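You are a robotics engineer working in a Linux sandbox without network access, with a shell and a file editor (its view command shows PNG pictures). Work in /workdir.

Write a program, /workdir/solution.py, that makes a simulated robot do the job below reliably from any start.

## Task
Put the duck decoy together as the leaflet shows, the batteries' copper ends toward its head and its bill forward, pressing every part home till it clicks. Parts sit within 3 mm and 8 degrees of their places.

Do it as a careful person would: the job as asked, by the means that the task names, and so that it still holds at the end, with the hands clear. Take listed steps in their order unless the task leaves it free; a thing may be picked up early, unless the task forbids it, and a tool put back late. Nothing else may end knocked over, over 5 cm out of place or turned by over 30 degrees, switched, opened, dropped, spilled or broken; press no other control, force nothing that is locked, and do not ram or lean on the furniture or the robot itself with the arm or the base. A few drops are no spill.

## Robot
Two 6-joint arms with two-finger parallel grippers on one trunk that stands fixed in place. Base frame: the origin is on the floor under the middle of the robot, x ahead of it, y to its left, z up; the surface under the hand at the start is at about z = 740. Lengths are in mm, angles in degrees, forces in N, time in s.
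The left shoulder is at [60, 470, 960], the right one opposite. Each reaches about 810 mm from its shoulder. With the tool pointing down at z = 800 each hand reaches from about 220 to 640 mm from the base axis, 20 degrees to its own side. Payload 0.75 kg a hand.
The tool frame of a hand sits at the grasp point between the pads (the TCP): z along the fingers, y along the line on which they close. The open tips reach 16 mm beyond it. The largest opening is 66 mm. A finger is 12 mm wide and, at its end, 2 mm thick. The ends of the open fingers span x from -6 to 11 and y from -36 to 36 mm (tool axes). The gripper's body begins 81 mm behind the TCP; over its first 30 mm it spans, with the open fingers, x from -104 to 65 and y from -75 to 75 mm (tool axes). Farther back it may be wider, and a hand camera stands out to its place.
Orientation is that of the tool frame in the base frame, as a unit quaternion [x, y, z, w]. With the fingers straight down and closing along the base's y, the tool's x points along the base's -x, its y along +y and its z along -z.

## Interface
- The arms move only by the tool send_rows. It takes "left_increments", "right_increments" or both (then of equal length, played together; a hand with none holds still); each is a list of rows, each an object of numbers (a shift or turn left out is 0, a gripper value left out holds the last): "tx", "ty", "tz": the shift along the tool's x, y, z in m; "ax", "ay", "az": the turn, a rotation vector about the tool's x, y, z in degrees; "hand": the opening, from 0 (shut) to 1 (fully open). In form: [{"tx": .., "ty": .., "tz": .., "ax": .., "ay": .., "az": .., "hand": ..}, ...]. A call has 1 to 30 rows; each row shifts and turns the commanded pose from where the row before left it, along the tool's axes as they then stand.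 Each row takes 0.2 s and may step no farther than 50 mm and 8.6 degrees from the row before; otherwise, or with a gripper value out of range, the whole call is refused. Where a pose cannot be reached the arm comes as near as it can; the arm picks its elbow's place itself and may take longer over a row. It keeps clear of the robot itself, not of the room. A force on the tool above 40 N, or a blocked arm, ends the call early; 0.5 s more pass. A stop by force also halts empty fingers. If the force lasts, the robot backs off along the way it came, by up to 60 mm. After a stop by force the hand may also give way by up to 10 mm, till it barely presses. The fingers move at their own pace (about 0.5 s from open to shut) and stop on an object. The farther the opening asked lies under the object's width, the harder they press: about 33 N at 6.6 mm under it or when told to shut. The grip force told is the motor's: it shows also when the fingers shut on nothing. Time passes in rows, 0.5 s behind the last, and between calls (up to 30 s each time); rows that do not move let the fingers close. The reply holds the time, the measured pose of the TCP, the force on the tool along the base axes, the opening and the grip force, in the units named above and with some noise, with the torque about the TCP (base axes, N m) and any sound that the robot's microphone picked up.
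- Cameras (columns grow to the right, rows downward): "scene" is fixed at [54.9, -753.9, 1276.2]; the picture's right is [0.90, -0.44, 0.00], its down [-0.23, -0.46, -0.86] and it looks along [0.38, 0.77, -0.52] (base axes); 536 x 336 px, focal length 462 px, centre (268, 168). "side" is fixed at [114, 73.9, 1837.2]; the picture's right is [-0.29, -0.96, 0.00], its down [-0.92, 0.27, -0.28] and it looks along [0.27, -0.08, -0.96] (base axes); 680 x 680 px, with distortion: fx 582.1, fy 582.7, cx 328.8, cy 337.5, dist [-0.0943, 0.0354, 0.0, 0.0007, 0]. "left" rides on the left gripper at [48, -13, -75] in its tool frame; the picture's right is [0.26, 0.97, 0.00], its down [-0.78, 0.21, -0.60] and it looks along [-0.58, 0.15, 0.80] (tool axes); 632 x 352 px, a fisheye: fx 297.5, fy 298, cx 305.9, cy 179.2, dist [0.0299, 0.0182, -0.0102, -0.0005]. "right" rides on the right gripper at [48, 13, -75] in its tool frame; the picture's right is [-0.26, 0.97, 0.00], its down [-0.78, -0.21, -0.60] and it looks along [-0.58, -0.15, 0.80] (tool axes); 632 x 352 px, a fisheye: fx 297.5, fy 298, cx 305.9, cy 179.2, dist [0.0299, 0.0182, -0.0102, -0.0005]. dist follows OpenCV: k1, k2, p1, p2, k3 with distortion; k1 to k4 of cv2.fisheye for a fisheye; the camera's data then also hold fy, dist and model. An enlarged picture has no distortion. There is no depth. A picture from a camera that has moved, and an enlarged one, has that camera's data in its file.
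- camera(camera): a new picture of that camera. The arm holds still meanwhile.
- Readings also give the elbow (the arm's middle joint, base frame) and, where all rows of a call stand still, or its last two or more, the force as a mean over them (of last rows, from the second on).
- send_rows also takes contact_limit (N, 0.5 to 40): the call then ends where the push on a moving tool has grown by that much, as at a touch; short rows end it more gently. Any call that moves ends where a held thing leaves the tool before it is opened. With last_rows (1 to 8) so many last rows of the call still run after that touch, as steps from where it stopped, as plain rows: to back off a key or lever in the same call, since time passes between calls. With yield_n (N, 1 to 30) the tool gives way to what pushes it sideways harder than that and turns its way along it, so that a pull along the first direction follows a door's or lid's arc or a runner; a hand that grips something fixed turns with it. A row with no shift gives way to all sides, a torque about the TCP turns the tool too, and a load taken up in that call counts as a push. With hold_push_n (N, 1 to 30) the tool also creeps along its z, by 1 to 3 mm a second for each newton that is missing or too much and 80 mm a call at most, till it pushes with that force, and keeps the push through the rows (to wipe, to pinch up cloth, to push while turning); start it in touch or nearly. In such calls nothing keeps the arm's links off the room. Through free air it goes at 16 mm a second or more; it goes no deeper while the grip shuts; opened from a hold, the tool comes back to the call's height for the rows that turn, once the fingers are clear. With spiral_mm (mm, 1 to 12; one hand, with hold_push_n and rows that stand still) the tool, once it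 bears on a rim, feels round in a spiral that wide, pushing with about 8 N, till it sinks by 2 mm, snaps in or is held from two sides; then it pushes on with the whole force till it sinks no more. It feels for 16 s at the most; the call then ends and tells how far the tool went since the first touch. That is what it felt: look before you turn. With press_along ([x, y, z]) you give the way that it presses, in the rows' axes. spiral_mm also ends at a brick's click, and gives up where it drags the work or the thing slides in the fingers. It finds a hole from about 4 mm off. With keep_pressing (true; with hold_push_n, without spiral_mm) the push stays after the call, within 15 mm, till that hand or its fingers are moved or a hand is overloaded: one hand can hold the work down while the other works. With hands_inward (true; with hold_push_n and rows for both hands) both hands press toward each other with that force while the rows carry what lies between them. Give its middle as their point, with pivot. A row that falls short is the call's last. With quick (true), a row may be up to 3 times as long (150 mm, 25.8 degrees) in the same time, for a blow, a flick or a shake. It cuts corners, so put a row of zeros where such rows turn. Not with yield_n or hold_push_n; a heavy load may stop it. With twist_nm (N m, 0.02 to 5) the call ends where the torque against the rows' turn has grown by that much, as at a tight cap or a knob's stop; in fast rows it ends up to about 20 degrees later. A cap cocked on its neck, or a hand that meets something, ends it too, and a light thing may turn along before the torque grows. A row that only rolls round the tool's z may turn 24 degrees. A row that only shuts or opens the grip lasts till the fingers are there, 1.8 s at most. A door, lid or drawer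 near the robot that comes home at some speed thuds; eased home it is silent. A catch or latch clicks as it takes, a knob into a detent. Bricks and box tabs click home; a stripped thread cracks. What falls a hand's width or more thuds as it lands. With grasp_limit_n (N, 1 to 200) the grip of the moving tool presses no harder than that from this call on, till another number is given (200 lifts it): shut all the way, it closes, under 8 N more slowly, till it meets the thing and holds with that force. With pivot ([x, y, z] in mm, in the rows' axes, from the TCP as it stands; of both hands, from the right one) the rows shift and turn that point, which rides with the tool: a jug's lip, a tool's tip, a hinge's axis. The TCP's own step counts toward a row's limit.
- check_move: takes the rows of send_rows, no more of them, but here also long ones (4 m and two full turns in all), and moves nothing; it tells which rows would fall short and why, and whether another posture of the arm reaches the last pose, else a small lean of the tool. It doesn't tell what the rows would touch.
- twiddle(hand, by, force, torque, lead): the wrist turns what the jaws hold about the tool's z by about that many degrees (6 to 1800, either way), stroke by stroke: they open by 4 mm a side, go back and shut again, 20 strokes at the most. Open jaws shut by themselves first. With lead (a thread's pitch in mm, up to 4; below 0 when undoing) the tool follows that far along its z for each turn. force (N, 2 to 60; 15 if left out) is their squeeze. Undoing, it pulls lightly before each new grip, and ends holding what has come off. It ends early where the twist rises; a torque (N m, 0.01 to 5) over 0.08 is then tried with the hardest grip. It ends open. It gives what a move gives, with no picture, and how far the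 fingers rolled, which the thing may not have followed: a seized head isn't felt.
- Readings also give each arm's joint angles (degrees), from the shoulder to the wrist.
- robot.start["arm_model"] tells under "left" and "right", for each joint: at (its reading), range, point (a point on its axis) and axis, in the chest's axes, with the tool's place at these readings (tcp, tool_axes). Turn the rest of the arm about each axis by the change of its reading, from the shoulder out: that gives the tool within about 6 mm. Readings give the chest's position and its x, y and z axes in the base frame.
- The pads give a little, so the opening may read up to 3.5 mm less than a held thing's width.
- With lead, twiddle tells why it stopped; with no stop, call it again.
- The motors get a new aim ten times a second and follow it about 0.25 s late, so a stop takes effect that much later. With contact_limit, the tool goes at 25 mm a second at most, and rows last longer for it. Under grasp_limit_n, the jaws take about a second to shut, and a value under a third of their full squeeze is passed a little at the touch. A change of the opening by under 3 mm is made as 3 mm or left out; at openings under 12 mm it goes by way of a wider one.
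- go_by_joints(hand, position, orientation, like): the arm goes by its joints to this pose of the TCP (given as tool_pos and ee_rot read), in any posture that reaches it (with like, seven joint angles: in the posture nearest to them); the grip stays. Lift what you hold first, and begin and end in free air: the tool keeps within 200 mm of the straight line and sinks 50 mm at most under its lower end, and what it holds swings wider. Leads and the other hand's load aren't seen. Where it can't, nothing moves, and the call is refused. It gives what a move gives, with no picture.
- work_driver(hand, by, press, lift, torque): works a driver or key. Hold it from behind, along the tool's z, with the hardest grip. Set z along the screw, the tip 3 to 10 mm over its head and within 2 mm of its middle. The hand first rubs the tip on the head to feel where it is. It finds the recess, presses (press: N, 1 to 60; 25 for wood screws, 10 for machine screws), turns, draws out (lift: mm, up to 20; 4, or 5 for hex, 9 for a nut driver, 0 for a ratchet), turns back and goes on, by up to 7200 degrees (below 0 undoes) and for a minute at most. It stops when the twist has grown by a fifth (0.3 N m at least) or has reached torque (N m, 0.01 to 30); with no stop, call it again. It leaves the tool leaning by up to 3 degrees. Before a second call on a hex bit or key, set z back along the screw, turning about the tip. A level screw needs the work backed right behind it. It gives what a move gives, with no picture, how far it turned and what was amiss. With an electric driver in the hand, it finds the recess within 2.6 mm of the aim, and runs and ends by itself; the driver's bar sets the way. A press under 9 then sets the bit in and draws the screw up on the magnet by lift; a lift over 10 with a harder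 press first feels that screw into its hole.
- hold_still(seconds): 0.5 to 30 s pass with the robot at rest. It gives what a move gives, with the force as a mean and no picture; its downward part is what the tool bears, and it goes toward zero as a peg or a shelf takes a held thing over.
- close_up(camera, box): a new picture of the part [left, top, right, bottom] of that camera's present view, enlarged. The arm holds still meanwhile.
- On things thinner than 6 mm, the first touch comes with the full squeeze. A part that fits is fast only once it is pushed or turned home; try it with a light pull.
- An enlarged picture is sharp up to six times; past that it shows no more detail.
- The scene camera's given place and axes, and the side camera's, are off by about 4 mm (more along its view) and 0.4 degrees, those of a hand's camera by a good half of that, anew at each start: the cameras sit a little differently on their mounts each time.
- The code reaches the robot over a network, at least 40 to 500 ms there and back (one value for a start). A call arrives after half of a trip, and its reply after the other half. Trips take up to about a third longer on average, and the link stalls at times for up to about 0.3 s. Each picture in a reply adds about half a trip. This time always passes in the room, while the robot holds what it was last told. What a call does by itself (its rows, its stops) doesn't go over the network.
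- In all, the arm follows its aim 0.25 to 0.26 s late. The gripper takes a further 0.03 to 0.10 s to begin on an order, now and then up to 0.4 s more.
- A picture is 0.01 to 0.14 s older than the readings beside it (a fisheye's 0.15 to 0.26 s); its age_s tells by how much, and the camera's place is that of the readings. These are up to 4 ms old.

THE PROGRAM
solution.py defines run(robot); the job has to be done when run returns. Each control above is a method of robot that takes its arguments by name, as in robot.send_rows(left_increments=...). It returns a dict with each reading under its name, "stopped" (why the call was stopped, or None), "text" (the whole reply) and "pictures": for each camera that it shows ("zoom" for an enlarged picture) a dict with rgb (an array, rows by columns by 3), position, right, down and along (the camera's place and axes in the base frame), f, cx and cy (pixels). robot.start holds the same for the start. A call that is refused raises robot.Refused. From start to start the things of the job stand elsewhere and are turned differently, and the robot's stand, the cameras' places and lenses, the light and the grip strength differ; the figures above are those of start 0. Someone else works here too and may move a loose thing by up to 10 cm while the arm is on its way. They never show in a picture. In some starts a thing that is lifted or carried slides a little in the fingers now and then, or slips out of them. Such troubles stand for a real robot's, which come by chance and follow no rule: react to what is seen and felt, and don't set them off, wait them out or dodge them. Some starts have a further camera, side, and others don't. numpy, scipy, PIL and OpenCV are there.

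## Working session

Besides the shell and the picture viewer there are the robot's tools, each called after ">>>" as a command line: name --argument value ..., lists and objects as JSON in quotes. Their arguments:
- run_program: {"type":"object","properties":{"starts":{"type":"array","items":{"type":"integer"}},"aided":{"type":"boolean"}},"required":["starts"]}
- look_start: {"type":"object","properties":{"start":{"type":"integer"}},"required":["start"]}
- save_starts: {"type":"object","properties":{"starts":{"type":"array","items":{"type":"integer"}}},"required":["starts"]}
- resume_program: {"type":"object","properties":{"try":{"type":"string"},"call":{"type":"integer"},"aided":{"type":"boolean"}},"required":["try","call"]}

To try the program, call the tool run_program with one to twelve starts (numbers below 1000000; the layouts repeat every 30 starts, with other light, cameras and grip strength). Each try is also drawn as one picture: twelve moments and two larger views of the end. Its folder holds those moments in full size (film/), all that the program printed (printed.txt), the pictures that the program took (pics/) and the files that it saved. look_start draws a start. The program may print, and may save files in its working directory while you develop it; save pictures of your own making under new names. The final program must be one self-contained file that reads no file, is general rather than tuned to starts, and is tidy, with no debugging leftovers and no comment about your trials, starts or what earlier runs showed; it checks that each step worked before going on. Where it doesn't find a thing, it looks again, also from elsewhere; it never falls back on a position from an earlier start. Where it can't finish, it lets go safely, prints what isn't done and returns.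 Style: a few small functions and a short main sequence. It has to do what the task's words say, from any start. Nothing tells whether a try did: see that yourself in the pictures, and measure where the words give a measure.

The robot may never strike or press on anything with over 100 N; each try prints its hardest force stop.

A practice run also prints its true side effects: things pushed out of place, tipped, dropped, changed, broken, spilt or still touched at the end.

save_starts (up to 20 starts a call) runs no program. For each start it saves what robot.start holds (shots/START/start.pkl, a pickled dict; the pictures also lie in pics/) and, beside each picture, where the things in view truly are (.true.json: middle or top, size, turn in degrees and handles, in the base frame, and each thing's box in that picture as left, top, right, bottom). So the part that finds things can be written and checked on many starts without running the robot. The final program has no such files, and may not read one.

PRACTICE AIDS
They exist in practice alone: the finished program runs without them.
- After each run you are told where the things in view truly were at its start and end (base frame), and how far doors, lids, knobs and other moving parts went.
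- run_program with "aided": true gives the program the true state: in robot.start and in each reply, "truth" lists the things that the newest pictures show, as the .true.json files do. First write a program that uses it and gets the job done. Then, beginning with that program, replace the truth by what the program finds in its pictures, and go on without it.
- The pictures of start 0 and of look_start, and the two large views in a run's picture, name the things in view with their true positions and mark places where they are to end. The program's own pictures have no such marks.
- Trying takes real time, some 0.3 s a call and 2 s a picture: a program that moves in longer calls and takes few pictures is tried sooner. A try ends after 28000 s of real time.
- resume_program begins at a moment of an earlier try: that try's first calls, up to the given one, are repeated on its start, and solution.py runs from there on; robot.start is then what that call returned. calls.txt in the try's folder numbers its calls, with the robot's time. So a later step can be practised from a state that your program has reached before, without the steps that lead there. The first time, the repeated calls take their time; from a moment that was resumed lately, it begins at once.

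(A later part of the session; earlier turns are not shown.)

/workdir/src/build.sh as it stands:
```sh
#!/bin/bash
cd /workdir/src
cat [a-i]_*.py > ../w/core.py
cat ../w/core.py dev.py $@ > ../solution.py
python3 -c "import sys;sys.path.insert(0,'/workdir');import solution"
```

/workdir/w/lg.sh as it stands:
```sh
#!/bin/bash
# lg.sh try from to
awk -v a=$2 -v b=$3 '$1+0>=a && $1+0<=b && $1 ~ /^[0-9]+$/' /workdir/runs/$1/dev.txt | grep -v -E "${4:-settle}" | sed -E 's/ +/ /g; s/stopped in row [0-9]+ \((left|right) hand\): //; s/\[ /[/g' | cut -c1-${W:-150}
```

```bash
cd /workdir/runs; L=../w/lg.sh; W=165 $L 026_start12 65 196 'settle|survey|no hand|duck|at grasp|above'; echo; W=165 $L 026_start3 88 101 'settle|survey|no hand'; echo;  W=165 $L 026_start6 127 140; W=165 $L 026_start6 169 220 'settle|survey|no hand|duck|at grasp|above|width'
```

```text
 65 near [-131.1 39.3 -119.8 -89.8 54.6 89.6] 1.00 155
 65 battery [30.8 -304. -114.1 -0.1 -1.7 -10.5]
 65 battery [-141.7 -72.8 -113.6 -0.4 -0. 99.3]
 65 receiver [-131.1 39.3 -119.8 -89.8 54.6 89.6]
 65 hatch [79.4 278.6 -118.9 0.8 0.3 148.1]
 65 head [100.8 -336.6 -108.7 88.1 20.7 18.8]
 65 wing [-106.9 135.2 -111.7 2.4 -0.6 -0.1]
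 65 wing [-108.3 -133.3 -111.3 2.3 0.6 179.9]
 65 STATE s0 call 65 time 214.4 real 346
 65 battery 53 [('right', 50, [-106, -40, -113, 15, -7, -47]), ('left', 50, [52, 167, -113, -15, 8, -53]), ('left', 26, [40, 0, -17, 0, 0, 0])] from right [0. -0. -1
 69 look battery [-0.5 0.6 0.1 0. 1.2 0.3] 0.89 229
 72 width 49.0 50 [0.4 -0.5 -0.3 0.1 0.2 -0.1]
 74 in hand [0.6 -0. -0.1 -0.6 -0.2 -0.3] 0.98 111 slid [0.6 -0. -0.1 -0.6 -0.1 -0.3] 0.99 111
 75 ** thud the held thing left the tool; the comm []
 75 the right arm was stopped: the held thing left the tool; the commanded pose is now the measured one
 80 blob battery [79.2 -310.2 -112. ] 0.94 34
 80 battery 58 [('right', 26, [-22, -167, -113, 0, 0, -115]), ('left', 50, [-33, 143, -113, -6, 20, -143]), ('left', 26, [40, 0, -17, 0, 0, 0])] from right [0.3 -0.1
 83 look battery [-0.1 0.3 -0.7 1.9 -1.5 1.2] 1.00 187
 86 width 25.2 26 [-1.7 -1.2 -1.1 -0.2 0.2 0.1]
 88 in hand [1.3 2.7 -0.5 -0.2 -0.3 -0.8] 0.83 105 slid [1.3 2.7 -0.5 0. -0.2 -0.8] 0.83 105
 91 in hand [0. 0. -0.1 0. 0. -0. ] 0.80 106 slid [0.1 0. -0.2 -0. 0.4 0. ] 0.80 105
 95 in 0 [0.3 0.8 0.6 -0. 0. -0.3] F [0.3 1.6 0.5] 25.2 0
 97 battery 43 [('left', 50, [-12, 155, -113, -10, 16, -115]), ('left', 26, [40, 0, -17, 0, 0, 0])] from left [0.7 -0.3 -0.7]
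102 look battery [13.6 18.4 -1.2 0.8 -0.7 4.2] 0.45 205
106 blob battery [23.8 -82.1 -112. ] 1.00 51
106 battery 56 [('right', 26, [-39, -141, -113, 0, 0, -99]), ('left', 50, [-15, 151, -113, -6, 21, -147]), ('left', 26, [40, 0, -17, 0, 0, 0])] from right [0.3 0.6 -
109 look battery [0.6 0.4 1.1 0.4 -0.6 -0.4] 0.89 216
114 width 24.8 26 [-1.9 -0.9 -2.7 -0.2 -0. 0.2]
116 in hand [-0.1 2. 0.1 -0.3 -0.4 0.4] 0.93 103 slid [-0.2 2. 0.1 -0.1 -0.4 0.2] 0.93 103
118 in hand [-0. -0. -0.1 0. -0.1 0. ] 0.83 103 slid [-0.3 -0.2 -0.2 0.3 -1.1 0.2] 0.88 104
121 in 0 [0.6 0.6 0.7 0.2 -0.4 0.1] F [-1. 0. 1.2] 24.8 0
123 battery 41 [('left', 50, [-4, 153, -113, -13, 11, -80]), ('left', 26, [40, 0, -17, 0, 0, 0])] from left [0.7 -0.1 -0.7]
128 look battery [-0.7 -0.2 -1.6 0.3 -0.1 0.3] 0.99 218
135 width 49.0 50 [-2.1 0.3 -2.6 -0.1 0.6 0.3]
136 ** None the held thing left the tool; the comma []
136 the left arm was stopped: the held thing left the tool; the commanded pose is now the measured one
143 blob battery [-64.3 -117.8 -112. ] 0.96 48
143 battery 40 [('left', 50, [53, 146, -113, -16, 3, -23]), ('left', 26, [40, 0, -17, 0, 0, 0])] from left [0.5 -0.1 -0.9]
148 look battery [0.7 -0.6 0.4 0.8 -0.2 -0.1] 1.00 247
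154 width 0.0 50 [2.1 2.3 -4.4 0.6 -0.2 -0.5]
154 the fingers did not close on the battery
160 blob battery [-20.3 -121.9 -112. ] 1.00 52
160 battery 59 [('right', 26, [-45, -157, -113, 0, 0, -131]), ('left', 50, [-19, 153, -113, -15, 7, -49]), ('left', 26, [40, 0, -17, 0, 0, 0])] from right [0.1 0.2 -
164 look battery [0.2 0.1 0.9 1. -0.4 -0.2] 0.99 232
170 width 25.2 26 [0.5 1.1 -0.8 0.1 -0.1 0.4]
172 in hand [-0.4 0.2 -0.1 0.3 0.3 -0.8] 0.87 116 slid [-0.4 0.2 -0.1 0. 0.3 -0.8] 0.87 116
174 in hand [0. -0. -0.1 0. -0.1 0.1] 0.94 116 slid [0. -0.1 -0.1 0.5 -0.2 0.1] 0.94 116
176 in 0 [-0.8 1. 0.4 0.1 0.4 0.4] F [-0.1 0.8 5.5] 24.8 0
178 battery 43 [('left', 50, [-6, 168, -113, -14, 10, -71]), ('left', 26, [40, 0, -17, 0, 0, 0])] from left [0.4 -0.3 -0.9]
183 look battery [0.4 -0.3 -0.3 0.4 -0. -0.5] 0.99 213
188 width 49.0 50 [1.4 1.3 -3.3 0.3 0.1 0.3]
190 in hand [-0.9 2.7 0.9 0.5 1.4 0. ] 1.00 106 slid [-0.9 2.7 0.9 0.4 1.9 0. ] 0.98 106
192 in hand [-0.1 0. 0.3 0. -0. -0. ] 1.00 105 slid [-0.5 -0. 1.2 0.5 1.3 0.1] 0.98 105
194 in 0 [1.2 0.4 -0.1 -0.1 -0.3 0.3] F [0.6 -0.9 0.4] 49.0 0
196 Traceback (most recent call last):
196 calls 196 real 649 s robot 546.8

 88 look battery [0.7 0.3 0.8 0.2 -0.6 -0.2] 0.80 228
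 88 STATE s1 call 88 time 250.8 real 366
 88 battery 17 [('right', 26, [-12, 0, -17, 0, 0, 0])] from right [-0. 0. -1.]
 91 look battery [-0.8 3.1 -0.6 -1.7 -0.4 0.1] 0.95 265
 94 at grasp [-1.7 -1.5 -0.6 -0.4 0.5 -0.4]
 95 width 0.0 26 [0.4 -1. -0.9 -0.1 -0.3 -0.5]
 95 the fingers did not close on the battery
 99 blob battery [-3.6 -222. -112. ] 0.90 71
 99 battery 17 [('right', 26, [-12, 0, -17, 0, 0, 0])] from right [0. -0. -1.]

127 look battery [0.4 -0.2 -0.4 -1.6 0.1 0.2] 0.84 267
127 STATE s1 call 127 time 351.0 real 451
127 battery 32 [('right', 50, [-147, -105, -113, 0, 0, 77]), ('left', 26, [-12, 0, -17, 0, 0, 0])] from right [-0. -0. -1.]
131 look battery [-1.2 1. -0.5 2. -1.6 -0.2] 0.99 253
134 at grasp [0.2 0.1 1. -0.1 0.1 -0.1]
135 width 49.0 50 [0.1 0.1 0.8 0. 0.2 0. ]
137 in hand [0.4 0. -0.2 -1.2 0.5 -0.3] 0.96 114 slid [0.4 0. -0.2 -1.1 0.8 -0.2] 0.97 113
139 in hand [0.7 0.2 0.9 0. -0. -0. ] 0.87 115 slid [0.2 0.1 2.3 0.1 -18.9 0.5] 0.97 111
139 cannot put 21.76017255068011 -1.0429044901832185
139 battery 25 [('right', 50, [-130, -84, -113, 16, 3, 20]), ('left', 26, [-12, 0, -17, 0, 0, 0])] from right [-0.1 0.3 -0.9]
140 in hand [0. 0. -0.1 -0.1 1.1 -0.1] 0.96 112 slid [0. 0. -0.1 -0. 1.8 -0.1] 0.96 112
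169 look battery [0.1 -0.1 -0. 0.6 -1.8 -0. ] 0.62 266
169 STATE s2 call 169 time 438.2 real 531
169 receiver 47 [('left', 26, [-38, 132, -119, -70, -68, -70]), ('left', 26, [3, 298, -114, 0, 0, 82]), ('left', 26, [-57, 0, -22, 0, 0, 0])] from left [-0. -0. -1.]
172 look receiver [1. 0.5 -0.5 -0.7 1.2 -0.1] 0.99 145
177 in hand [-0.7 -1.5 0.4 -0.4 -0.7 -0.1] 1.00 46 slid [-0.7 -1.5 0.5 -0.3 -0.7 -0. ] 1.00 46
179 in hand [0. -0. -0. -0. 0. 0.] 0.98 46 slid [0. -0.1 -0.2 -0.1 2.9 0.3] 1.00 46
182 in 0 [-0.2 -0.7 0. -0.2 0. 0.1] F [-1.8 1.6 2. ] 24.7 0
184 receiver 33 [('left', 26, [6, 293, -114, 0, 0, 91]), ('left', 26, [-57, 0, -22, 0, 0, 0])] from left [-0. -0.5 -0.9]
187 look receiver [-0.1 -1.5 -0. -8. -1.5 0.6] 0.96 198
196 in hand [0.9 0. -0.8 -0.7 -4.1 -0.4] 0.68 71 slid [0.3 0.5 0.6 -1.3 -10.3 -0.9] 0.82 71
198 in hand [-0.2 0. -0.3 -0. 0. 0.1] 0.53 72 slid [1.4 -0.6 -0.2 -0.6 21.3 -0.7] 0.93 59
198 cannot put 13.173215353392749 -14.706396709535625
198 receiver 43 [('left', 26, [-25, 289, -119, -122, -10, -122]), ('left', 26, [-20, 271, -114, 0, 0, -119]), ('left', 26, [-57, 0, -22, 0, 0, 0])] from left [-0.3 -
199 in hand [-0. 0.4 -0. 1.5 -0.5 0.2] 0.86 72 slid [-0.6 0.4 0.8 0.9 -2.8 0.3] 0.90 60
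201 in hand [0.1 -0.1 -0.1 -0. -0. 0.1] 0.72 61 slid [-0.5 -0.2 -1.3 0.4 -10.9 0.5] 0.87 77
205 in 0 [-0.4 0.2 2.5 0.1 -0.1 -0. ] F [-3.1 2.2 10.1] 24.7 0
207 receiver 30 [('left', 26, [-7, 289, -114, 0, 0, 54]), ('left', 26, [-57, 0, -22, 0, 0, 0])] from left [-0.5 -0.1 -0.9]
210 look receiver [0. -0.4 -0.7 -0.1 -0.7 -0.7] 0.88 200
216 in hand [0.6 -1.6 0.6 0.5 4.8 0.7] 0.94 79 slid [0.7 -1.7 0.4 -1.3 5.4 0.1] 0.96 78
218 in hand [-0.1 0. -0.1 -0. -0. -0. ] 0.81 67 slid [0.5 -0.1 0.5 0.2 7.1 0.1] 0.92 65
218 cannot put 7.22240149518813 -13.40492695500393
218 receiver 40 [('left', 26, [53, 94, -119, -77, -64, -76]), ('left', 26, [-14, 377, -114, 0, 0, 88]), ('left', 26, [-57, 0, -22, 0, 0, 0])] from left [-0.1 -0.3 -1
219 in hand [-0.1 -0. 0.1 0.7 -0.2 0.2] 0.87 71 slid [-1.1 0.3 -0.8 -1.2 -15.6 -0.5] 0.87 76
```

```bash
cd /workdir; cat build.sh; wc -l src/*.py; cat src/a_geometry.py src/b_vision.py
```

```text
  155 src/a_geometry.py
  131 src/b_vision.py
  104 src/c_models.py
  175 src/d_arm.py
   61 src/dev.py
  162 src/e_bench.py
   65 src/f_parts.py
   84 src/g_plan.py
  111 src/h_find.py
  159 src/i_handle.py
    1 src/state.py
   25 src/x1.py
   10 src/x2.py
   13 src/x3.py
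   14 src/x4.py
   13 src/x5.py
   73 src/xlib.py
 1356 total
"""Assembles the duck decoy: batteries, receiver, hatch, head and wings, in the leaflet's order.

Lengths are in mm and angles in degrees. A pose is a 4 x 4 matrix, in the base frame unless it says otherwise.
"""
from collections import namedtuple
from functools import lru_cache
from itertools import product

import cv2
import numpy as np
from scipy.ndimage import gaussian_filter, gaussian_filter1d
from scipy.optimize import least_squares
from scipy.sparse.csgraph import dijkstra
from scipy.spatial import ConvexHull
from scipy.spatial.transform import Rotation


class Trouble(Exception):
    """A step did not work."""


# ---------------------------------------------------------------- poses

def pose(R=np.eye(3), p=(0, 0, 0)):
    T = np.eye(4)
    T[:3, :3], T[:3, 3] = R, p
    return T


def shift(x=0., y=0., z=0.):
    return pose(p=(x, y, z))


def turn(x=0., y=0., z=0.):
    return pose(cv2.Rodrigues(np.radians([x, y, z], dtype=float))[0])


def inv(T):
    return pose(T[:3, :3].T, -T[:3, :3].T @ T[:3, 3])


def carry(T, points):
    return np.asarray(points, float) @ T[:3, :3].T + T[:3, 3]


def unit(v):
    return v / np.maximum(np.linalg.norm(v, axis=-1, keepdims=True), 1e-9)


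def nudge(T, d):
    """T shifted by d[:3] and turned about its own origin by d[3:], both along the outer axes."""
    return pose(turn(*d[3:])[:3, :3] @ T[:3, :3], T[:3, 3] + d[:3])


def gap(A, B):
    """The nudge that takes B to A."""
    return np.r_[A[:3, 3] - B[:3, 3], np.degrees(Rotation.from_matrix(A[:3, :3] @ B[:3, :3].T).as_rotvec())]


def apart(A, B):
    """Distance and angle between two poses."""
    return np.linalg.norm(gap(A, B).reshape(2, 3), axis=1)


# ---------------------------------------------------------------- shapes

def box(x, y, z):
    return np.array(list(product(x, y, z)), float)


def rect(x, y, z):
    return box(x, y, [z])[[0, 2, 3, 1]]


def ring(axis, centre, a, b=None, n=28):
    """A circle or ellipse round the axis 0, 1 or 2."""
    t = np.linspace(0, 2 * np.pi, n, endpoint=False)
    return np.roll(np.c_[a * np.cos(t), (b or a) * np.sin(t), 0 * t], axis + 1, axis=1) + centre


def rod(axis, centre, ends, radius):
    return np.vstack([ring(axis, centre + np.eye(3)[axis] * end, radius) for end in ends])


class Solid:
    """A convex body. With a tint, its outline is looked for in pictures."""

    def __init__(self, points, tint=None):
        hull = ConvexHull(points)
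        self.points, self.faces, self.tint = hull.points[hull.vertices], hull.points[hull.simplices], tint
        self.planes = np.unique(hull.equations.round(4), axis=0)
        self.low, self.high = hull.min_bound, hull.max_bound

    def hides(self, eye, points, slack):
        a = self.planes[:, :3] @ eye + self.planes[:, 3] + slack
        b = (points - eye) @ self.planes[:, :3].T
        t = -a / np.where(np.abs(b) < 1e-9, 1e-9, b)
        return np.where(b < 0, t, 0).max(1) < np.minimum(np.where(b >= 0, t, 1).min(1), 1)

    def distance(self, points, limit):
        near = points[np.all((points > self.low - limit) & (points < self.high + limit), axis=1)]
        return (near @ self.planes[:, :3].T + self.planes[:, 3]).max(1).min(initial=limit)


class Shape:
    """Convex solids and, for the cameras, closed lines (points, tint) on them."""

    def __init__(self, solids, lines=()):
        self.solids, self.lines = solids, list(lines)
        self.points = np.vstack([s.points for s in solids])
        self.middle = (self.points.min(0) + self.points.max(0)) / 2
        self.radius = np.linalg.norm(self.points - self.middle, axis=1).max()

    @lru_cache(None)
    def skin(self, spacing=9.):
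        """Points all over the surface."""
        found = []
        for face in np.vstack([s.faces for s in self.solids]):
            n = int(np.linalg.norm(face - np.roll(face, 1, 0), axis=1).max() / spacing * 1.5) + 1
            found.append(np.array([(i, j, n - i - j) for i in range(n + 1) for j in range(n + 1 - i)]) @ face / n)
        found = np.vstack(found)
        found = found[np.argsort(-np.linalg.norm(found - self.middle, axis=1))]
        return found[np.unique(np.floor(found / spacing), axis=0, return_index=True)[1]]

    def distance(self, T, points, limit):
        """How near the points come to the shape at pose T, up to limit; below 0 is inside."""
        points = carry(inv(T), points)
        points = points[np.linalg.norm(points - self.middle, axis=1) < self.radius + limit]
        return min(s.distance(points, limit) for s in self.solids) if len(points) else limit

    def hides(self, T, eye, points, slack=.3):
        eye, points = carry(inv(T), eye), carry(inv(T), points)
        return np.any([s.hides(eye, points, slack) for s in self.solids], axis=0)

    def edges(self, view, T, spacing=5.):
        """Visible edge points (shape's frame), with their outward normals in the picture and their tints."""
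        lines, found = list(self.lines), []
        for s in self.solids:
            if s.tint:
                outline = cv2.convexHull(np.float32(view.pixels(carry(T, s.points))), returnPoints=False)
                lines.append((s.points[outline[:, 0]], s.tint))
        for P, tint in lines:
            P = np.vstack([P, P[:1]])
            u = view.pixels(carry(T, P))
            step = np.diff(u, axis=0)
            sense = np.sign(np.sum(u[:-1, 0] * step[:, 1] - u[:-1, 1] * step[:, 0]))
            run = np.r_[0, np.cumsum(np.minimum(np.linalg.norm(step, axis=1), 900))]
            at = np.arange(spacing / 2, run[-1], spacing)
            k = np.searchsorted(run, at) - 1
            X = P[k] + (P[k + 1] - P[k]) * ((at - run[k]) / (run[k + 1] - run[k]))[:, None]
            found.append(np.c_[X, unit(step[k])[:, ::-1] * [sense, -sense], np.tile(tint, (len(k), 1))])
        found = np.vstack(found)
        found = found[view.shows(carry(T, found[:, :3]))]
        found = found[~self.hides(T, view.eye, carry(T, found[:, :3]))]
        return found[:, :3], found[:, 3:5], found[:, 5:]


# ---------------------------------------------------------------- seeing

def camera_pose(picture):
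    u, _, v = np.linalg.svd(np.c_[picture["right"], picture["down"], picture["along"]])
    return pose(u @ v, picture["position"])


class View:
    """An enlarged picture of a hand's camera, with the things that may cover others in it."""

    def __init__(self, picture, arm, covers=()):
        self.arm, self.read, self.covers = arm, arm.read, list(covers)
        self.f, self.centre = picture["f"], np.array([picture["cx"], picture["cy"]]) - .5
        self.image, self.fingers = np.sqrt(np.float32(picture["rgb"]) + 10), finger_shape(round(arm.width))
        self.place()

    def poses(self, error):
        """True poses of the tool and the camera, given the arm's errors."""
        tool = self.arm.forward(self.read + error[:6])
        return tool, tool @ nudge(self.arm.mount, error[6:])

    def place(self):
        self.tool, self.camera = self.poses(self.arm.error)
        self.eye, self.inward = self.camera[:3, 3], inv(self.camera)

    def pixels(self, points):
        X = carry(self.inward, points)
        return X[..., :2] / np.maximum(X[..., 2:], 5) * self.f + self.centre

    def rays(self, pixels):
        xy = (np.asarray(pixels) - self.centre) / self.f
        return unit(np.concatenate([xy, np.ones_like(xy[..., :1])], axis=-1)) @ self.camera[:3, :3].T

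    def shows(self, points):
        u = self.pixels(points)
        seen = np.all((u > 3) & (u < np.array(self.image.shape[1::-1]) - 4), axis=1)
        for shape, T in self.covers + [(self.fingers, self.tool)]:
            seen[seen] = ~shape.hides(T, self.eye, points[seen], -1.)
        return seen & (carry(self.inward, points)[:, 2] > 15)

    def crossings(self, u, normal, tint, reach):
        """Places and strengths of the colour steps met within reach pixels along each normal."""
        t = np.arange(-reach - 4, reach + 5)[:, None]
        strips = [np.float32(u[:, None] + s * normal[:, None, ::-1] * [1, -1] + t * normal[:, None])
                  for s in (-1.5, 0, 1.5)]
        colour = np.mean([cv2.remap(self.image, m, None, cv2.INTER_LINEAR, None, cv2.BORDER_REPLICATE)
                          for m in strips], axis=0)
        fall = -gaussian_filter1d(colour, 1., axis=1, order=1)[:, 3:-3]
        fall = np.where(tint.any(1)[:, None], (fall * tint[:, None]).sum(2), np.linalg.norm(fall, axis=2))
        a, b, c = fall[:, :-2], fall[:, 1:-1], fall[:, 2:]
        peak = (b > a) & (b >= c) & (b > .06)
        at = np.arange(-reach, reach + 1) + np.where(peak, .5 * (a - c) / np.minimum(a - 2 * b + c, -1e-6), 0)
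        return at, np.where(peak, b / (np.abs(b) + .25), 0)


class Match(namedtuple("Match", "pose share count")):
    """A fitted pose, with the share of its edge points that the pictures show, and their number."""
    score = property(lambda self: (self.share - .5) * self.count)


def fit(shape, views, guess, spread, reaches=(16, 8, 4, 3), axes=np.eye(3)):
    """Draws the shape's edges onto those in the views.

    spread says how far the guess may be off, in mm along and degrees about the axes.
    """
    T, scaled = guess, np.kron(np.eye(2), axes) / spread
    prior = scaled @ scaled.T
    for reach in reaches:
        rows = []
        for view in views:
            X, normal, tint = shape.edges(view, T)
            if len(X):
                u = view.pixels(carry(T, X))
                slope = [((view.pixels(carry(nudge(T, d), X)) - u) * normal).sum(1) * 100 for d in np.eye(6) / 100]
                grain = np.maximum(1, view.f / np.linalg.norm(carry(T, X) - view.eye, axis=1) / 4)[:, None]
                at, strength = view.crossings(u, normal, tint, 2 * reach + 2)
                rows.append((np.transpose(slope) / grain, at / grain, strength))
        if not rows:
            return Match(guess, 0., 0)
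        J, at, strength = (np.vstack(column) for column in zip(*rows))
        step, each = np.zeros(6), np.arange(len(J))
        for blur in np.geomspace(reach * .7, max(.9, reach * .2), 6):
            likely = strength * np.exp(-.5 * ((at - (J @ step)[:, None]) / blur) ** 2)
            weight, aim = likely.max(1) / max(blur, 1.5) ** 2, at[each, likely.argmax(1)]
            step = np.linalg.solve(J.T @ (J * weight[:, None]) + prior, J.T @ (weight * aim) - prior @ gap(T, guess))
        T = nudge(T, step)
    return Match(T, np.mean(likely.max(1) > .15), len(J))


def best_fit(shape, views, guesses, *how):
    return max((fit(shape, views, T, *how) for T in guesses), key=lambda m: m.score, default=Match(None, 0., 0))


def search(shape, view, guesses, radius, keep=3, level=False):
    """Slides each guess over the picture by up to radius mm; gives the poses that match best.

    They are swung about the camera, or with level shifted at their height.
    """
    if not guesses:
        return []
    scale = view.f / np.linalg.norm(carry(guesses[len(guesses) // 2], shape.middle) - view.eye)
    coarse = int(np.clip(shape.radius * scale / 12, 2, 6))
    blur, n, found = max(1., coarse * .35), int(radius * scale / coarse) + 1, []
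    smooth = cv2.GaussianBlur(view.image, (0, 0), blur)
    gx, gy = (cv2.Sobel(smooth, -1, *d, scale=blur / 8) for d in ((1, 0), (0, 1)))
    energy = np.sum(gx * gx + gy * gy, axis=2) + .03

    @lru_cache(None)
    def response(sector, tint):
        fall = -cv2.addWeighted(gx, np.cos(sector * np.pi / 8), gy, np.sin(sector * np.pi / 8), 0)
        along = np.linalg.norm(fall, axis=2)
        along = np.clip(3 * fall @ np.float32(tint), 0, along) if any(tint) else along
        match = cv2.dilate((along ** 2 / energy) ** 2, np.ones((coarse + 1, coarse + 1)))[::coarse, ::coarse]
        return np.pad(match - match.mean(), n + 1)

    for T in guesses:
        X, normal, tint = shape.edges(view, T, 2. * coarse)
        if len(X) >= 8:
            cells = np.rint(view.pixels(carry(T, X)) / coarse).astype(int) + 1
            sectors = np.rint(np.arctan2(normal[:, 1], normal[:, 0]) * 8 / np.pi).astype(int) % 16
            score = sum(response(s, tuple(t))[y:y + 2 * n + 1, x:x + 2 * n + 1]
                        for (x, y), s, t in zip(cells, sectors, tint)) / len(X)
            slide = (np.array(np.unravel_index(score.argmax(), score.shape)[::-1]) - n) * coarse
            middle = carry(T, shape.middle)
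            was, now = view.rays(view.pixels(middle) + [[0, 0], slide])
            swing = shift(*view.eye) @ turn(*np.degrees(np.cross(was, now))) @ shift(*-view.eye)
            move = shift(*(now / now[2] - was / was[2]) * (middle - view.eye)[2]) if level else swing
            found.append((score.max(), move @ T))
    return [T for _, T in sorted(found, key=lambda f: -f[0])[:keep]]cat: build.sh: No such file or directory
```

```bash
cd /workdir; cat src/c_models.py src/d_arm.py
```

```text
# ---------------------------------------------------------------- what the things look like

# A tint is the change of colour from outside an edge to inside it.
LIGHT, DARK, RED, ANY = (.58, .58, .58), (-.58, -.58, -.58), (.8, -.5, -.3), (0, 0, 0)
COPPER, YELLOW, GREEN, BLUE = (.8, -.2, -.6), (.45, .35, -.8), (-.75, .65, .1), (-.6, -.6, .5)
PAPER = (-.6, -.1, .8)
RIM, TABLE = 866, -126  # the height of the bay's rim over the floor, and the table's top in the duck's frame


@lru_cache(None)
def finger_shape(width):
    """The fingers at this opening, in the tool frame."""
    w = width / 2
    finger = np.vstack([rect((-2.8, 7.4), (w, w + 1), 16), rect((-16.7, 15.8), (w + 3, w + 19.4), -25),
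                        rect((-26, 28), (w + 3, w + 27), -50), rect((-26, 28), (w + 3, w + 27), -70)])
    return Shape([Solid(finger), Solid(finger * [1, -1, 1])])


@lru_cache(None)
def hand_shape(width):
    """The fingers with their rail, the cameras and the wrist."""
    return Shape(finger_shape(width).solids + [Solid(box(*sides)) for sides in (
        ((-20, 20), (-75, 75), (-92, -70)), ((52, 65), (-26, 26), (-95, -78)),
        ((-110, -45), (-25, 25), (-130, -84)), ((-38, 25), (-28, 28), (-230, -92)))])


@lru_cache(None)
def hand_points(width):
    """Points on the hand, close together on the fingers' ends."""
    fine = finger_shape(width).skin(4.)
    return np.vstack([fine[fine[:, 2] > -28], hand_shape(width).skin(14.)])


def duck_shape():
    """The body, from the middle of the bay's rim, x toward the breast."""
    ribs = [(-156, 4, -6, -14), (-120, 32, -5, -45), (-74, 51, -4, -80), (-30, 59, -4, -92), (30, 61, -4, -96),
            (74, 56, -4, -93), (110, 43, -8, -84), (135, 24, -20, -68), (146, 4, -38, -48)]
    hull = np.vstack([ring(0, (x, 0, (top + low) / 2), wide, (top - low) / 2, 12) for x, wide, top, low in ribs])
    x, y = hull[:, 0], hull[:, 1]
    flank = np.vstack([hull[(abs(x) <= 74) & (y > 31)], box((-74, 74), (31, 34), (-80, 0))])
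    solids = [Solid(flank), Solid(flank * [1, -1, 1]), Solid(hull[x <= -74]), Solid(hull[x >= 74]),
              Solid(box((71, 74), (-34, 34), (-35, 0))), Solid(box((-74, -71), (-34, 34), (-35, 0))),
              Solid(box((-74, 74), (-34, 34), (-90, -36))), Solid(rod(2, (107, 0, 0), (-20, 1.4), 18.2)),
              Solid(box((-62, 92), (-52, 52), (TABLE, TABLE + 6)))]
    for side in (1, -1):
        solids += [Solid(rod(1, (37.2, 0, -41.8), (side * 56, side * 71.8), 9.9), DARK),
                   Solid(rod(1, (37.2, 0, -41.8), (side * 71, side * 88.8), 3.9), ANY)]
    lines = [(rect((-71, 71), (-31, 31), 0), DARK), (ring(2, (107, 0, 1.8), 11.3), DARK),
             (ring(2, (107, 0, 1.8), 18.5), ANY), (rect((66.3, 70.3), (-9, 9), -7), LIGHT),
             (rect((-41.9, -37.9), (-9, 9), -7), LIGHT), (rect((-66.7, -46.9), (-15.9, 15.9), -23.6), LIGHT),
             (rect((-19, -4.6), (19.8, 22.6), -33.3), LIGHT), (rect((-27.6, 3.9), (-5.7, 5.7), -30), LIGHT),
             (rect((24.3, 55.9), (-5.7, 5.7), -30), LIGHT), (rect((47.8, 62.2), (19.8, 22.6), -33.3), RED),
             (rect((53.6, 56.4), (14, 28.4), -33.3), RED)]
    lines += [(rect((-58, -55.6), (y - .8, y + .8), -33.1), LIGHT) for y in (-7.5, -2.5, 2.5, 7.5)]
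    return Shape(solids, lines)


def head_shape():
    """From the middle of the collar's underside, x toward the bill."""
    ball = np.vstack([ring(0, (np.sin(a), 0, 0), np.cos(a), n=24) for a in np.radians(range(-84, 85, 12))])
    bill = [ring(0, (26, 0, 39.4), 12.3, 11.1), ring(0, (70.8, 0, 28.1), 4.4, 3.9), ring(0, (73.8, 0, 27.6), 2.1)]
    return Shape([Solid(ball * [31.1, 20.6, 22.6] + [6.4, 0, 40.2], GREEN), Solid(np.vstack(bill), YELLOW),
                  Solid(np.r_[ring(2, (0, 0, 5), 17.5), ring(2, (0, 0, 32), 14.1)], GREEN),
                  Solid(rod(2, (0, 0, 0), (0, 5), 18.3), LIGHT),
                  Solid(np.r_[rod(2, (0, 0, 0), (-14, 0), 10.9), ring(2, (0, 0, -16), 8.9)], DARK)],
                 [(ring(1, (18, y, 47), 3), DARK) for y in (-18.2, 18.2)])


def hatch_shape():
    """From the middle of the plate's underside."""
    chevron = np.array([(-.8, 28, 3.7), (8.1, 0, 3.7), (-.8, -28, 3.7), (.8, -28, 3.7), (9.7, 0, 3.7), (.8, 28, 3.7)])
    return Shape([Solid(box((-75, 75), (-35, 35), (0, 2.9))), Solid(box((-70, 70), (-30, 30), (-7, 0))),
                  Solid(box((-23.5, 23.5), (-6, 6), (3, 18)))],
                 [(rect((-75, 75), (-35, 35), 3), ANY), (rect((-23.4, 23.4), (-5.7, 5.7), 18.2), ANY)]
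                 + [((chevron + [x, 0, 0]) * [end, 1, 1], DARK) for x in (28, 42, 56) for end in (1, -1)])


def wing_shape():
    """From the hub's mouth, y toward the tip, z out of the brown side."""
    outline = [(8.4, 34), (29.4, 47), (40.4, 73), (41.4, 119), (35.4, 166), (21.4, 199), (7.4, 215), (-.6, 219),
               (-8.6, 217), (-14.6, 211), (-29.6, 184), (-39.6, 145), (-42.6, 95), (-36.6, 58), (-8.6, 34)]
    return Shape([Solid(np.r_[rod(1, (0, 0, 0), (0, 42.4), 7.8), ring(1, (0, 52, 0), 3)], DARK),
                  Solid([(x, y, z) for x, y in outline for z in (-1.7, 1.5)], ANY)],
                 [(rect((-37.3, -8.8), (58.7, 115.7), 1.7), BLUE)])


DUCK, HEAD, HATCH, WING = duck_shape(), head_shape(), hatch_shape(), wing_shape()
BATTERY = Shape([Solid(np.r_[rod(0, (0, 0, 0), (-24.4, 7), 12.9), ring(0, (-25, 0, 0), 12.3)], DARK),
                 Solid(np.r_[rod(0, (0, 0, 0), (7, 22.9), 12.9), ring(0, (23.5, 0, 0), 12.3)], COPPER)],
                [(ring(0, (-25.1, 0, 0), 10), LIGHT), (ring(0, (24.8, 0, 0), 3.5), ANY)])
RECEIVER = Shape([Solid(box((-6.8, 6.8), (-12.8, 12.8), (-12, 12)), YELLOW)], [(rect((-4, 4), (-9, 9), 12.5), DARK)])
LEAFLET = Shape([Solid(np.r_[rect((0, 193), (-210, 210), 0), rect((135, 139), (-210, 210), 265)])],
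                [(np.array([(0, -210, 1), (0, 210, 1), (135, 210, 265), (135, -210, 265)]) + [-.5, 0, .3], PAPER)])
# To keep clear of, in the duck's frame: the receiver's socket, the block, the wings' pads, the wall, the neighbours.
FIXTURES = Shape([Solid(box((115, 164), (-153, -104), (TABLE, TABLE + 22))),
                  Solid(box((420, 450), (-2000, 2000), (TABLE, 600)))]
                 + [Solid(box(x, np.multiply(y, side), z)) for side in (1, -1) for x, y, z in (
                     ((-66.7, -46.9), (13.4, 15.9), (-36, -23.6)), ((-141, -71), (198, 305), (TABLE, TABLE + 17)),
                     ((-400, 450), (495, 2000), (TABLE, TABLE + 50)), ((145, 450), (600, 2000), (TABLE, 145)))])
# The robot's own stand, in the base frame.
STAND = Shape([Solid(box((-400, 185), (-640, 640), (700, 838)))]
              + [Solid(rod(2, (60, y, 0), (838, 1000), 85)) for y in (-470, 470)])


# ---------------------------------------------------------------- the arms

LOWEST, HIGHEST = np.array([-120, -90, 14, -172, 12, -172]), np.array([130, 69, 160, 172, 123, 172])
UPPER_ARM, FOREARM, HAND = np.array([59.55, 0, 300]), 300., 199.75
SWING = np.array([6, 4, 6, 10, 10, 10])  # what the joints can follow in one row
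FINE = np.array([.05, .05, .07, .12, .12, .3])  # the least move that is worth making
STIFFNESS = np.array([4, 6, 5, 1.6, 2.2, 1.6])  # N m a degree
WIDEST, PACE = 66., 15  # the jaws' opening; mm a row in free air near things


def about_y(angle):
    c, s = np.cos(np.radians(angle)), np.sin(np.radians(angle))
    return np.array([[c, 0, s], [0, 1, 0], [-s, 0, c]])


def about_z(angle):
    c, s = np.cos(np.radians(angle)), np.sin(np.radians(angle))
    return np.array([[c, -s, 0], [s, c, 0], [0, 0, 1]])


class Arm:
    """One arm. Its joint angles q are the true ones: the readings plus the errors found by calibration."""

    def __init__(self, robot, name):
        self.robot, self.name, self.side = robot, name, 1 if name == "right" else -1
        self.shoulder = np.array([60, -470 * self.side, 960.])
        self.error = np.zeros(12)  # of the six joints, then the nudge of the camera on its mount
        self.trim = np.zeros((2, 6))  # what the commands lack for joints that move down, and up
        self.held, self.clicks, self.adrift = None, 0, True  # held is a part and its pose in the tool frame
        self.note(robot.hold_still(seconds=1.5))
        self.aim, self.lens = self.read, robot.camera(camera=name)["pictures"][name]
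        self.mount = inv(self.forward(self.read)) @ camera_pose(self.lens)

    q = property(lambda self: self.read + self.error[:6])
    tool = property(lambda self: self.forward(self.q))

    def links(self, q):
        """The elbow's place, the wrist's place and the tool's pose."""
        R = about_z(self.side * q[0]) @ about_y(q[1])
        elbow, R = self.shoulder + R @ UPPER_ARM, R @ about_y(q[2])
        wrist = elbow + FOREARM * R[:, 2]
        R = R @ about_z(self.side * q[3]) @ about_y(q[4]) @ about_z(self.side * q[5])
        return elbow, wrist, pose(R, wrist + HAND * R[:, 2])

    def forward(self, q):
        return self.links(q)[2]

    def joints(self, T):
        """The joint angles for a tool pose, or for an array of them."""
        x, y, z = np.moveaxis(T[..., :3, 3] - HAND * T[..., :3, 2] - self.shoulder, -1, 0)
        upper, kink = np.linalg.norm(UPPER_ARM), np.arctan2(UPPER_ARM[0], UPPER_ARM[2])
        bend = np.arccos(np.clip((x * x + y * y + z * z - upper ** 2 - FOREARM ** 2) / (2 * upper * FOREARM), -1, 1))
        pan = np.arctan2(y, x)
        lean = np.arctan2(np.hypot(x, y), z) - np.arctan2(np.sin(bend), upper / FOREARM + np.cos(bend))
        x, y, z = np.moveaxis(T[..., :3, :3], (-2, -1), (0, 1))
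        x, y = np.cos(pan) * x + np.sin(pan) * y, np.cos(pan) * y - np.sin(pan) * x
        x, z = np.cos(lean + bend) * x - np.sin(lean + bend) * z, np.cos(lean + bend) * z + np.sin(lean + bend) * x
        wrist = np.arctan2(y[2], x[2]), np.arccos(np.clip(z[2], -1, 1)), np.arctan2(z[1], -z[0])
        q = np.degrees(np.stack([pan, lean - kink, bend + kink, *wrist], axis=-1))
        return q * [self.side, 1, 1, self.side, 1, self.side]

    def spare(self, T):
        """How far the joints are from their limits at a tool pose; below 0 it is out of reach."""
        q = self.joints(T) - self.error[:6]
        return np.minimum((q - LOWEST) / [1, 1, 2.5, 1, 1, 1], HIGHEST - q).min(-1)

    def note(self, reply):
        def reading(what):
            return reply[f"{self.name}_{what}"]
        self.read = self.joints(pose(Rotation.from_quat(reading("ee_rot")).as_matrix(), reading("tool_pos")))
        self.width, self.force, self.angles = reading("grip_width"), np.array(reading("force")), reading("joint angles")

    def play(self, rows, **how):
        """Plays rows and counts the clicks that are heard; gives the reason if they were stopped."""
        reply = self.robot.send_rows(**{self.name + "_increments": rows}, **how)
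        self.note(reply)
        self.clicks += any(sound in str(reply.get("heard")) for sound in ("snap", "click"))
        if reply["stopped"] or how:
            self.aim, self.adrift = self.read, True
        return reply["stopped"]

    def send(self, rows):
        for k in range(0, len(rows), 30):
            stopped = self.play(rows[k:k + 30])
            if stopped:
                raise Trouble(f"the {self.name} arm was stopped: {stopped}")

    def feel(self, way, force):
        """Presses along a way, feels round for the hole, and pushes on into it with this force."""
        self.play([{}] * 3, hold_push_n=force, spiral_mm=4, press_along=(way @ self.forward(self.read)[:3, :3]).tolist())

    def anchor(self):
        """Makes the commanded pose known again, in free air."""
        T = self.forward(self.read)
        self.note(self.robot.go_by_joints(hand=self.name, position=T[:3, 3].tolist(), like=self.angles,
                                          orientation=Rotation.from_matrix(T[:3, :3]).as_quat().tolist()))
        self.aim, self.adrift = self.joints(T), False

    def rows(self, aim, step):
        """The rows that take the commanded joint angles to these."""
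        n, excess = int(np.max(np.abs(aim - self.aim) / SWING)) + 1, 2
        while excess > 1:
            poses = [self.forward(q) for q in np.linspace(self.aim, aim, n + 1)]
            moves = np.array([gap(inv(A) @ B, np.eye(4)) for A, B in zip(poses, poses[1:])])
            excess = np.max(np.linalg.norm(moves.reshape(-1, 2, 3), axis=2) / [step, min(8, step / 4)])
            n = max(n + 1, int(n * excess))
        self.aim, moves[:, :3] = aim, moves[:, :3] / 1000
        return [dict(zip(("tx", "ty", "tz", "ax", "ay", "az"), move.tolist())) for move in moves]

    def command(self, q, way):
        """The command that holds the joints at q, ahead of their sag and of the friction of those that move a way."""
        elbow, wrist, _ = self.links(q)
        load = (np.hypot(*(elbow - self.shoulder)[:2]) * .6 + np.hypot(*(wrist - self.shoulder)[:2])) / 72
        sag, friction = np.array([[0, .2 + .16 * load, .25, 0, 0, 0], [.15, .2 + .12 * load, .38, .15, .2, .15]])
        return q - self.error[:6] - sag + way * friction + (self.trim[0] * (1 - way) + self.trim[1] * (1 + way)) / 2

    def move(self, path, step):
        """Moves through these joint angles; at the pace for free air it learns from what it misses."""
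        rows, last, way = [], self.q, np.zeros(6)
        for q in path:
            moving = np.abs(q - last) > FINE
            turned, way = np.any(moving & (np.sign(q - last) != way)), np.where(moving, np.sign(q - last), way)
            rows += self.rows(self.command(last, way * .9), 30) if turned and step < 20 else []
            rows += self.rows(self.command(q, way), step)
            last = np.where(moving, q, last)
        self.send(rows + [{}])
        self.trim += (step == PACE) * .6 * np.clip(path[-1] - self.q, -.5, .5) * [way < 0, way > 0]

    def line(self, T):
        """Joint angles along the straight way to T; what the hand holds turns about its own origin."""
        grip = self.held[1] if self.held else np.eye(4)
        start, way = self.tool @ grip, gap(T @ grip, self.tool @ grip)
        n = int(np.max(apart(T, self.tool) / [10, 4])) + 1
        poses = np.array([nudge(start, way * k / n) @ inv(grip) for k in range(n + 1)])
        if self.spare(poses[1:]).min() > -1 and np.abs(np.diff(self.joints(poses), axis=0)).max() < 25:
            return self.joints(poses[1:])

    def straight(self, T, step=PACE):
        path = self.line(T)
        if path is None:
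            raise Trouble(f"the {self.name} arm cannot go straight on from here")
        self.move(path, step)

    def settle(self, T, along, tolerance):
        """Goes straight to T through free air, and works off what friction has left; along one way it matters less."""
        for _ in range(5):
            self.straight(T)
            miss = gap(self.tool, T)
            print('     settle', miss[:3], self.trim[:, :3].round(2).tolist())  #dev
            if np.linalg.norm(np.r_[miss[:3] - .7 * along * (along @ miss[:3]), miss[3:] / 2]) < tolerance:
                break

    def lean(self, T, point, force):
        """Pushes on a point with this force, by leading the soft joints' command past the pose T."""
        q, at = self.joints(T), carry(inv(T), point)
        slopes = [(carry(self.forward(q + d / 100), at) - point) * 100 for d in np.eye(6)]
        way = np.clip((self.joints(shift(*unit(force) * 2) @ T) - q) / FINE, -1, 1) * force.any()
        self.send(self.rows(self.command(q, way) + np.degrees(slopes @ force) / 1000 / STIFFNESS, 8) + [{}])

    def grip(self, width):
        self.send([{"hand": min(width / WIDEST, 1.)}, {}])

    def look(self, point, radius, covers=()):
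        """A view of the ball round a point."""
        X = carry(inv(self.tool @ self.mount), point)
        off = np.arctan2(np.hypot(*X[:2]), X[2])
        centre = unit(X[:2]) * off * (1 + .04 * off ** 2) * self.lens["f"] + [self.lens["cx"], self.lens["cy"]]
        size, half = self.lens["rgb"].shape[1::-1], np.arctan(radius / np.linalg.norm(X)) * self.lens["f"]
        centre = np.clip(centre, 0, size)
        corners = np.clip([centre - half, centre + half], 0, size).astype(int)
        picture = self.robot.close_up(camera=self.name, box=corners.ravel().tolist())["pictures"]["zoom"]
        self.read = self.joints(camera_pose(picture) @ inv(self.mount))
        return View(picture, self, covers)
```

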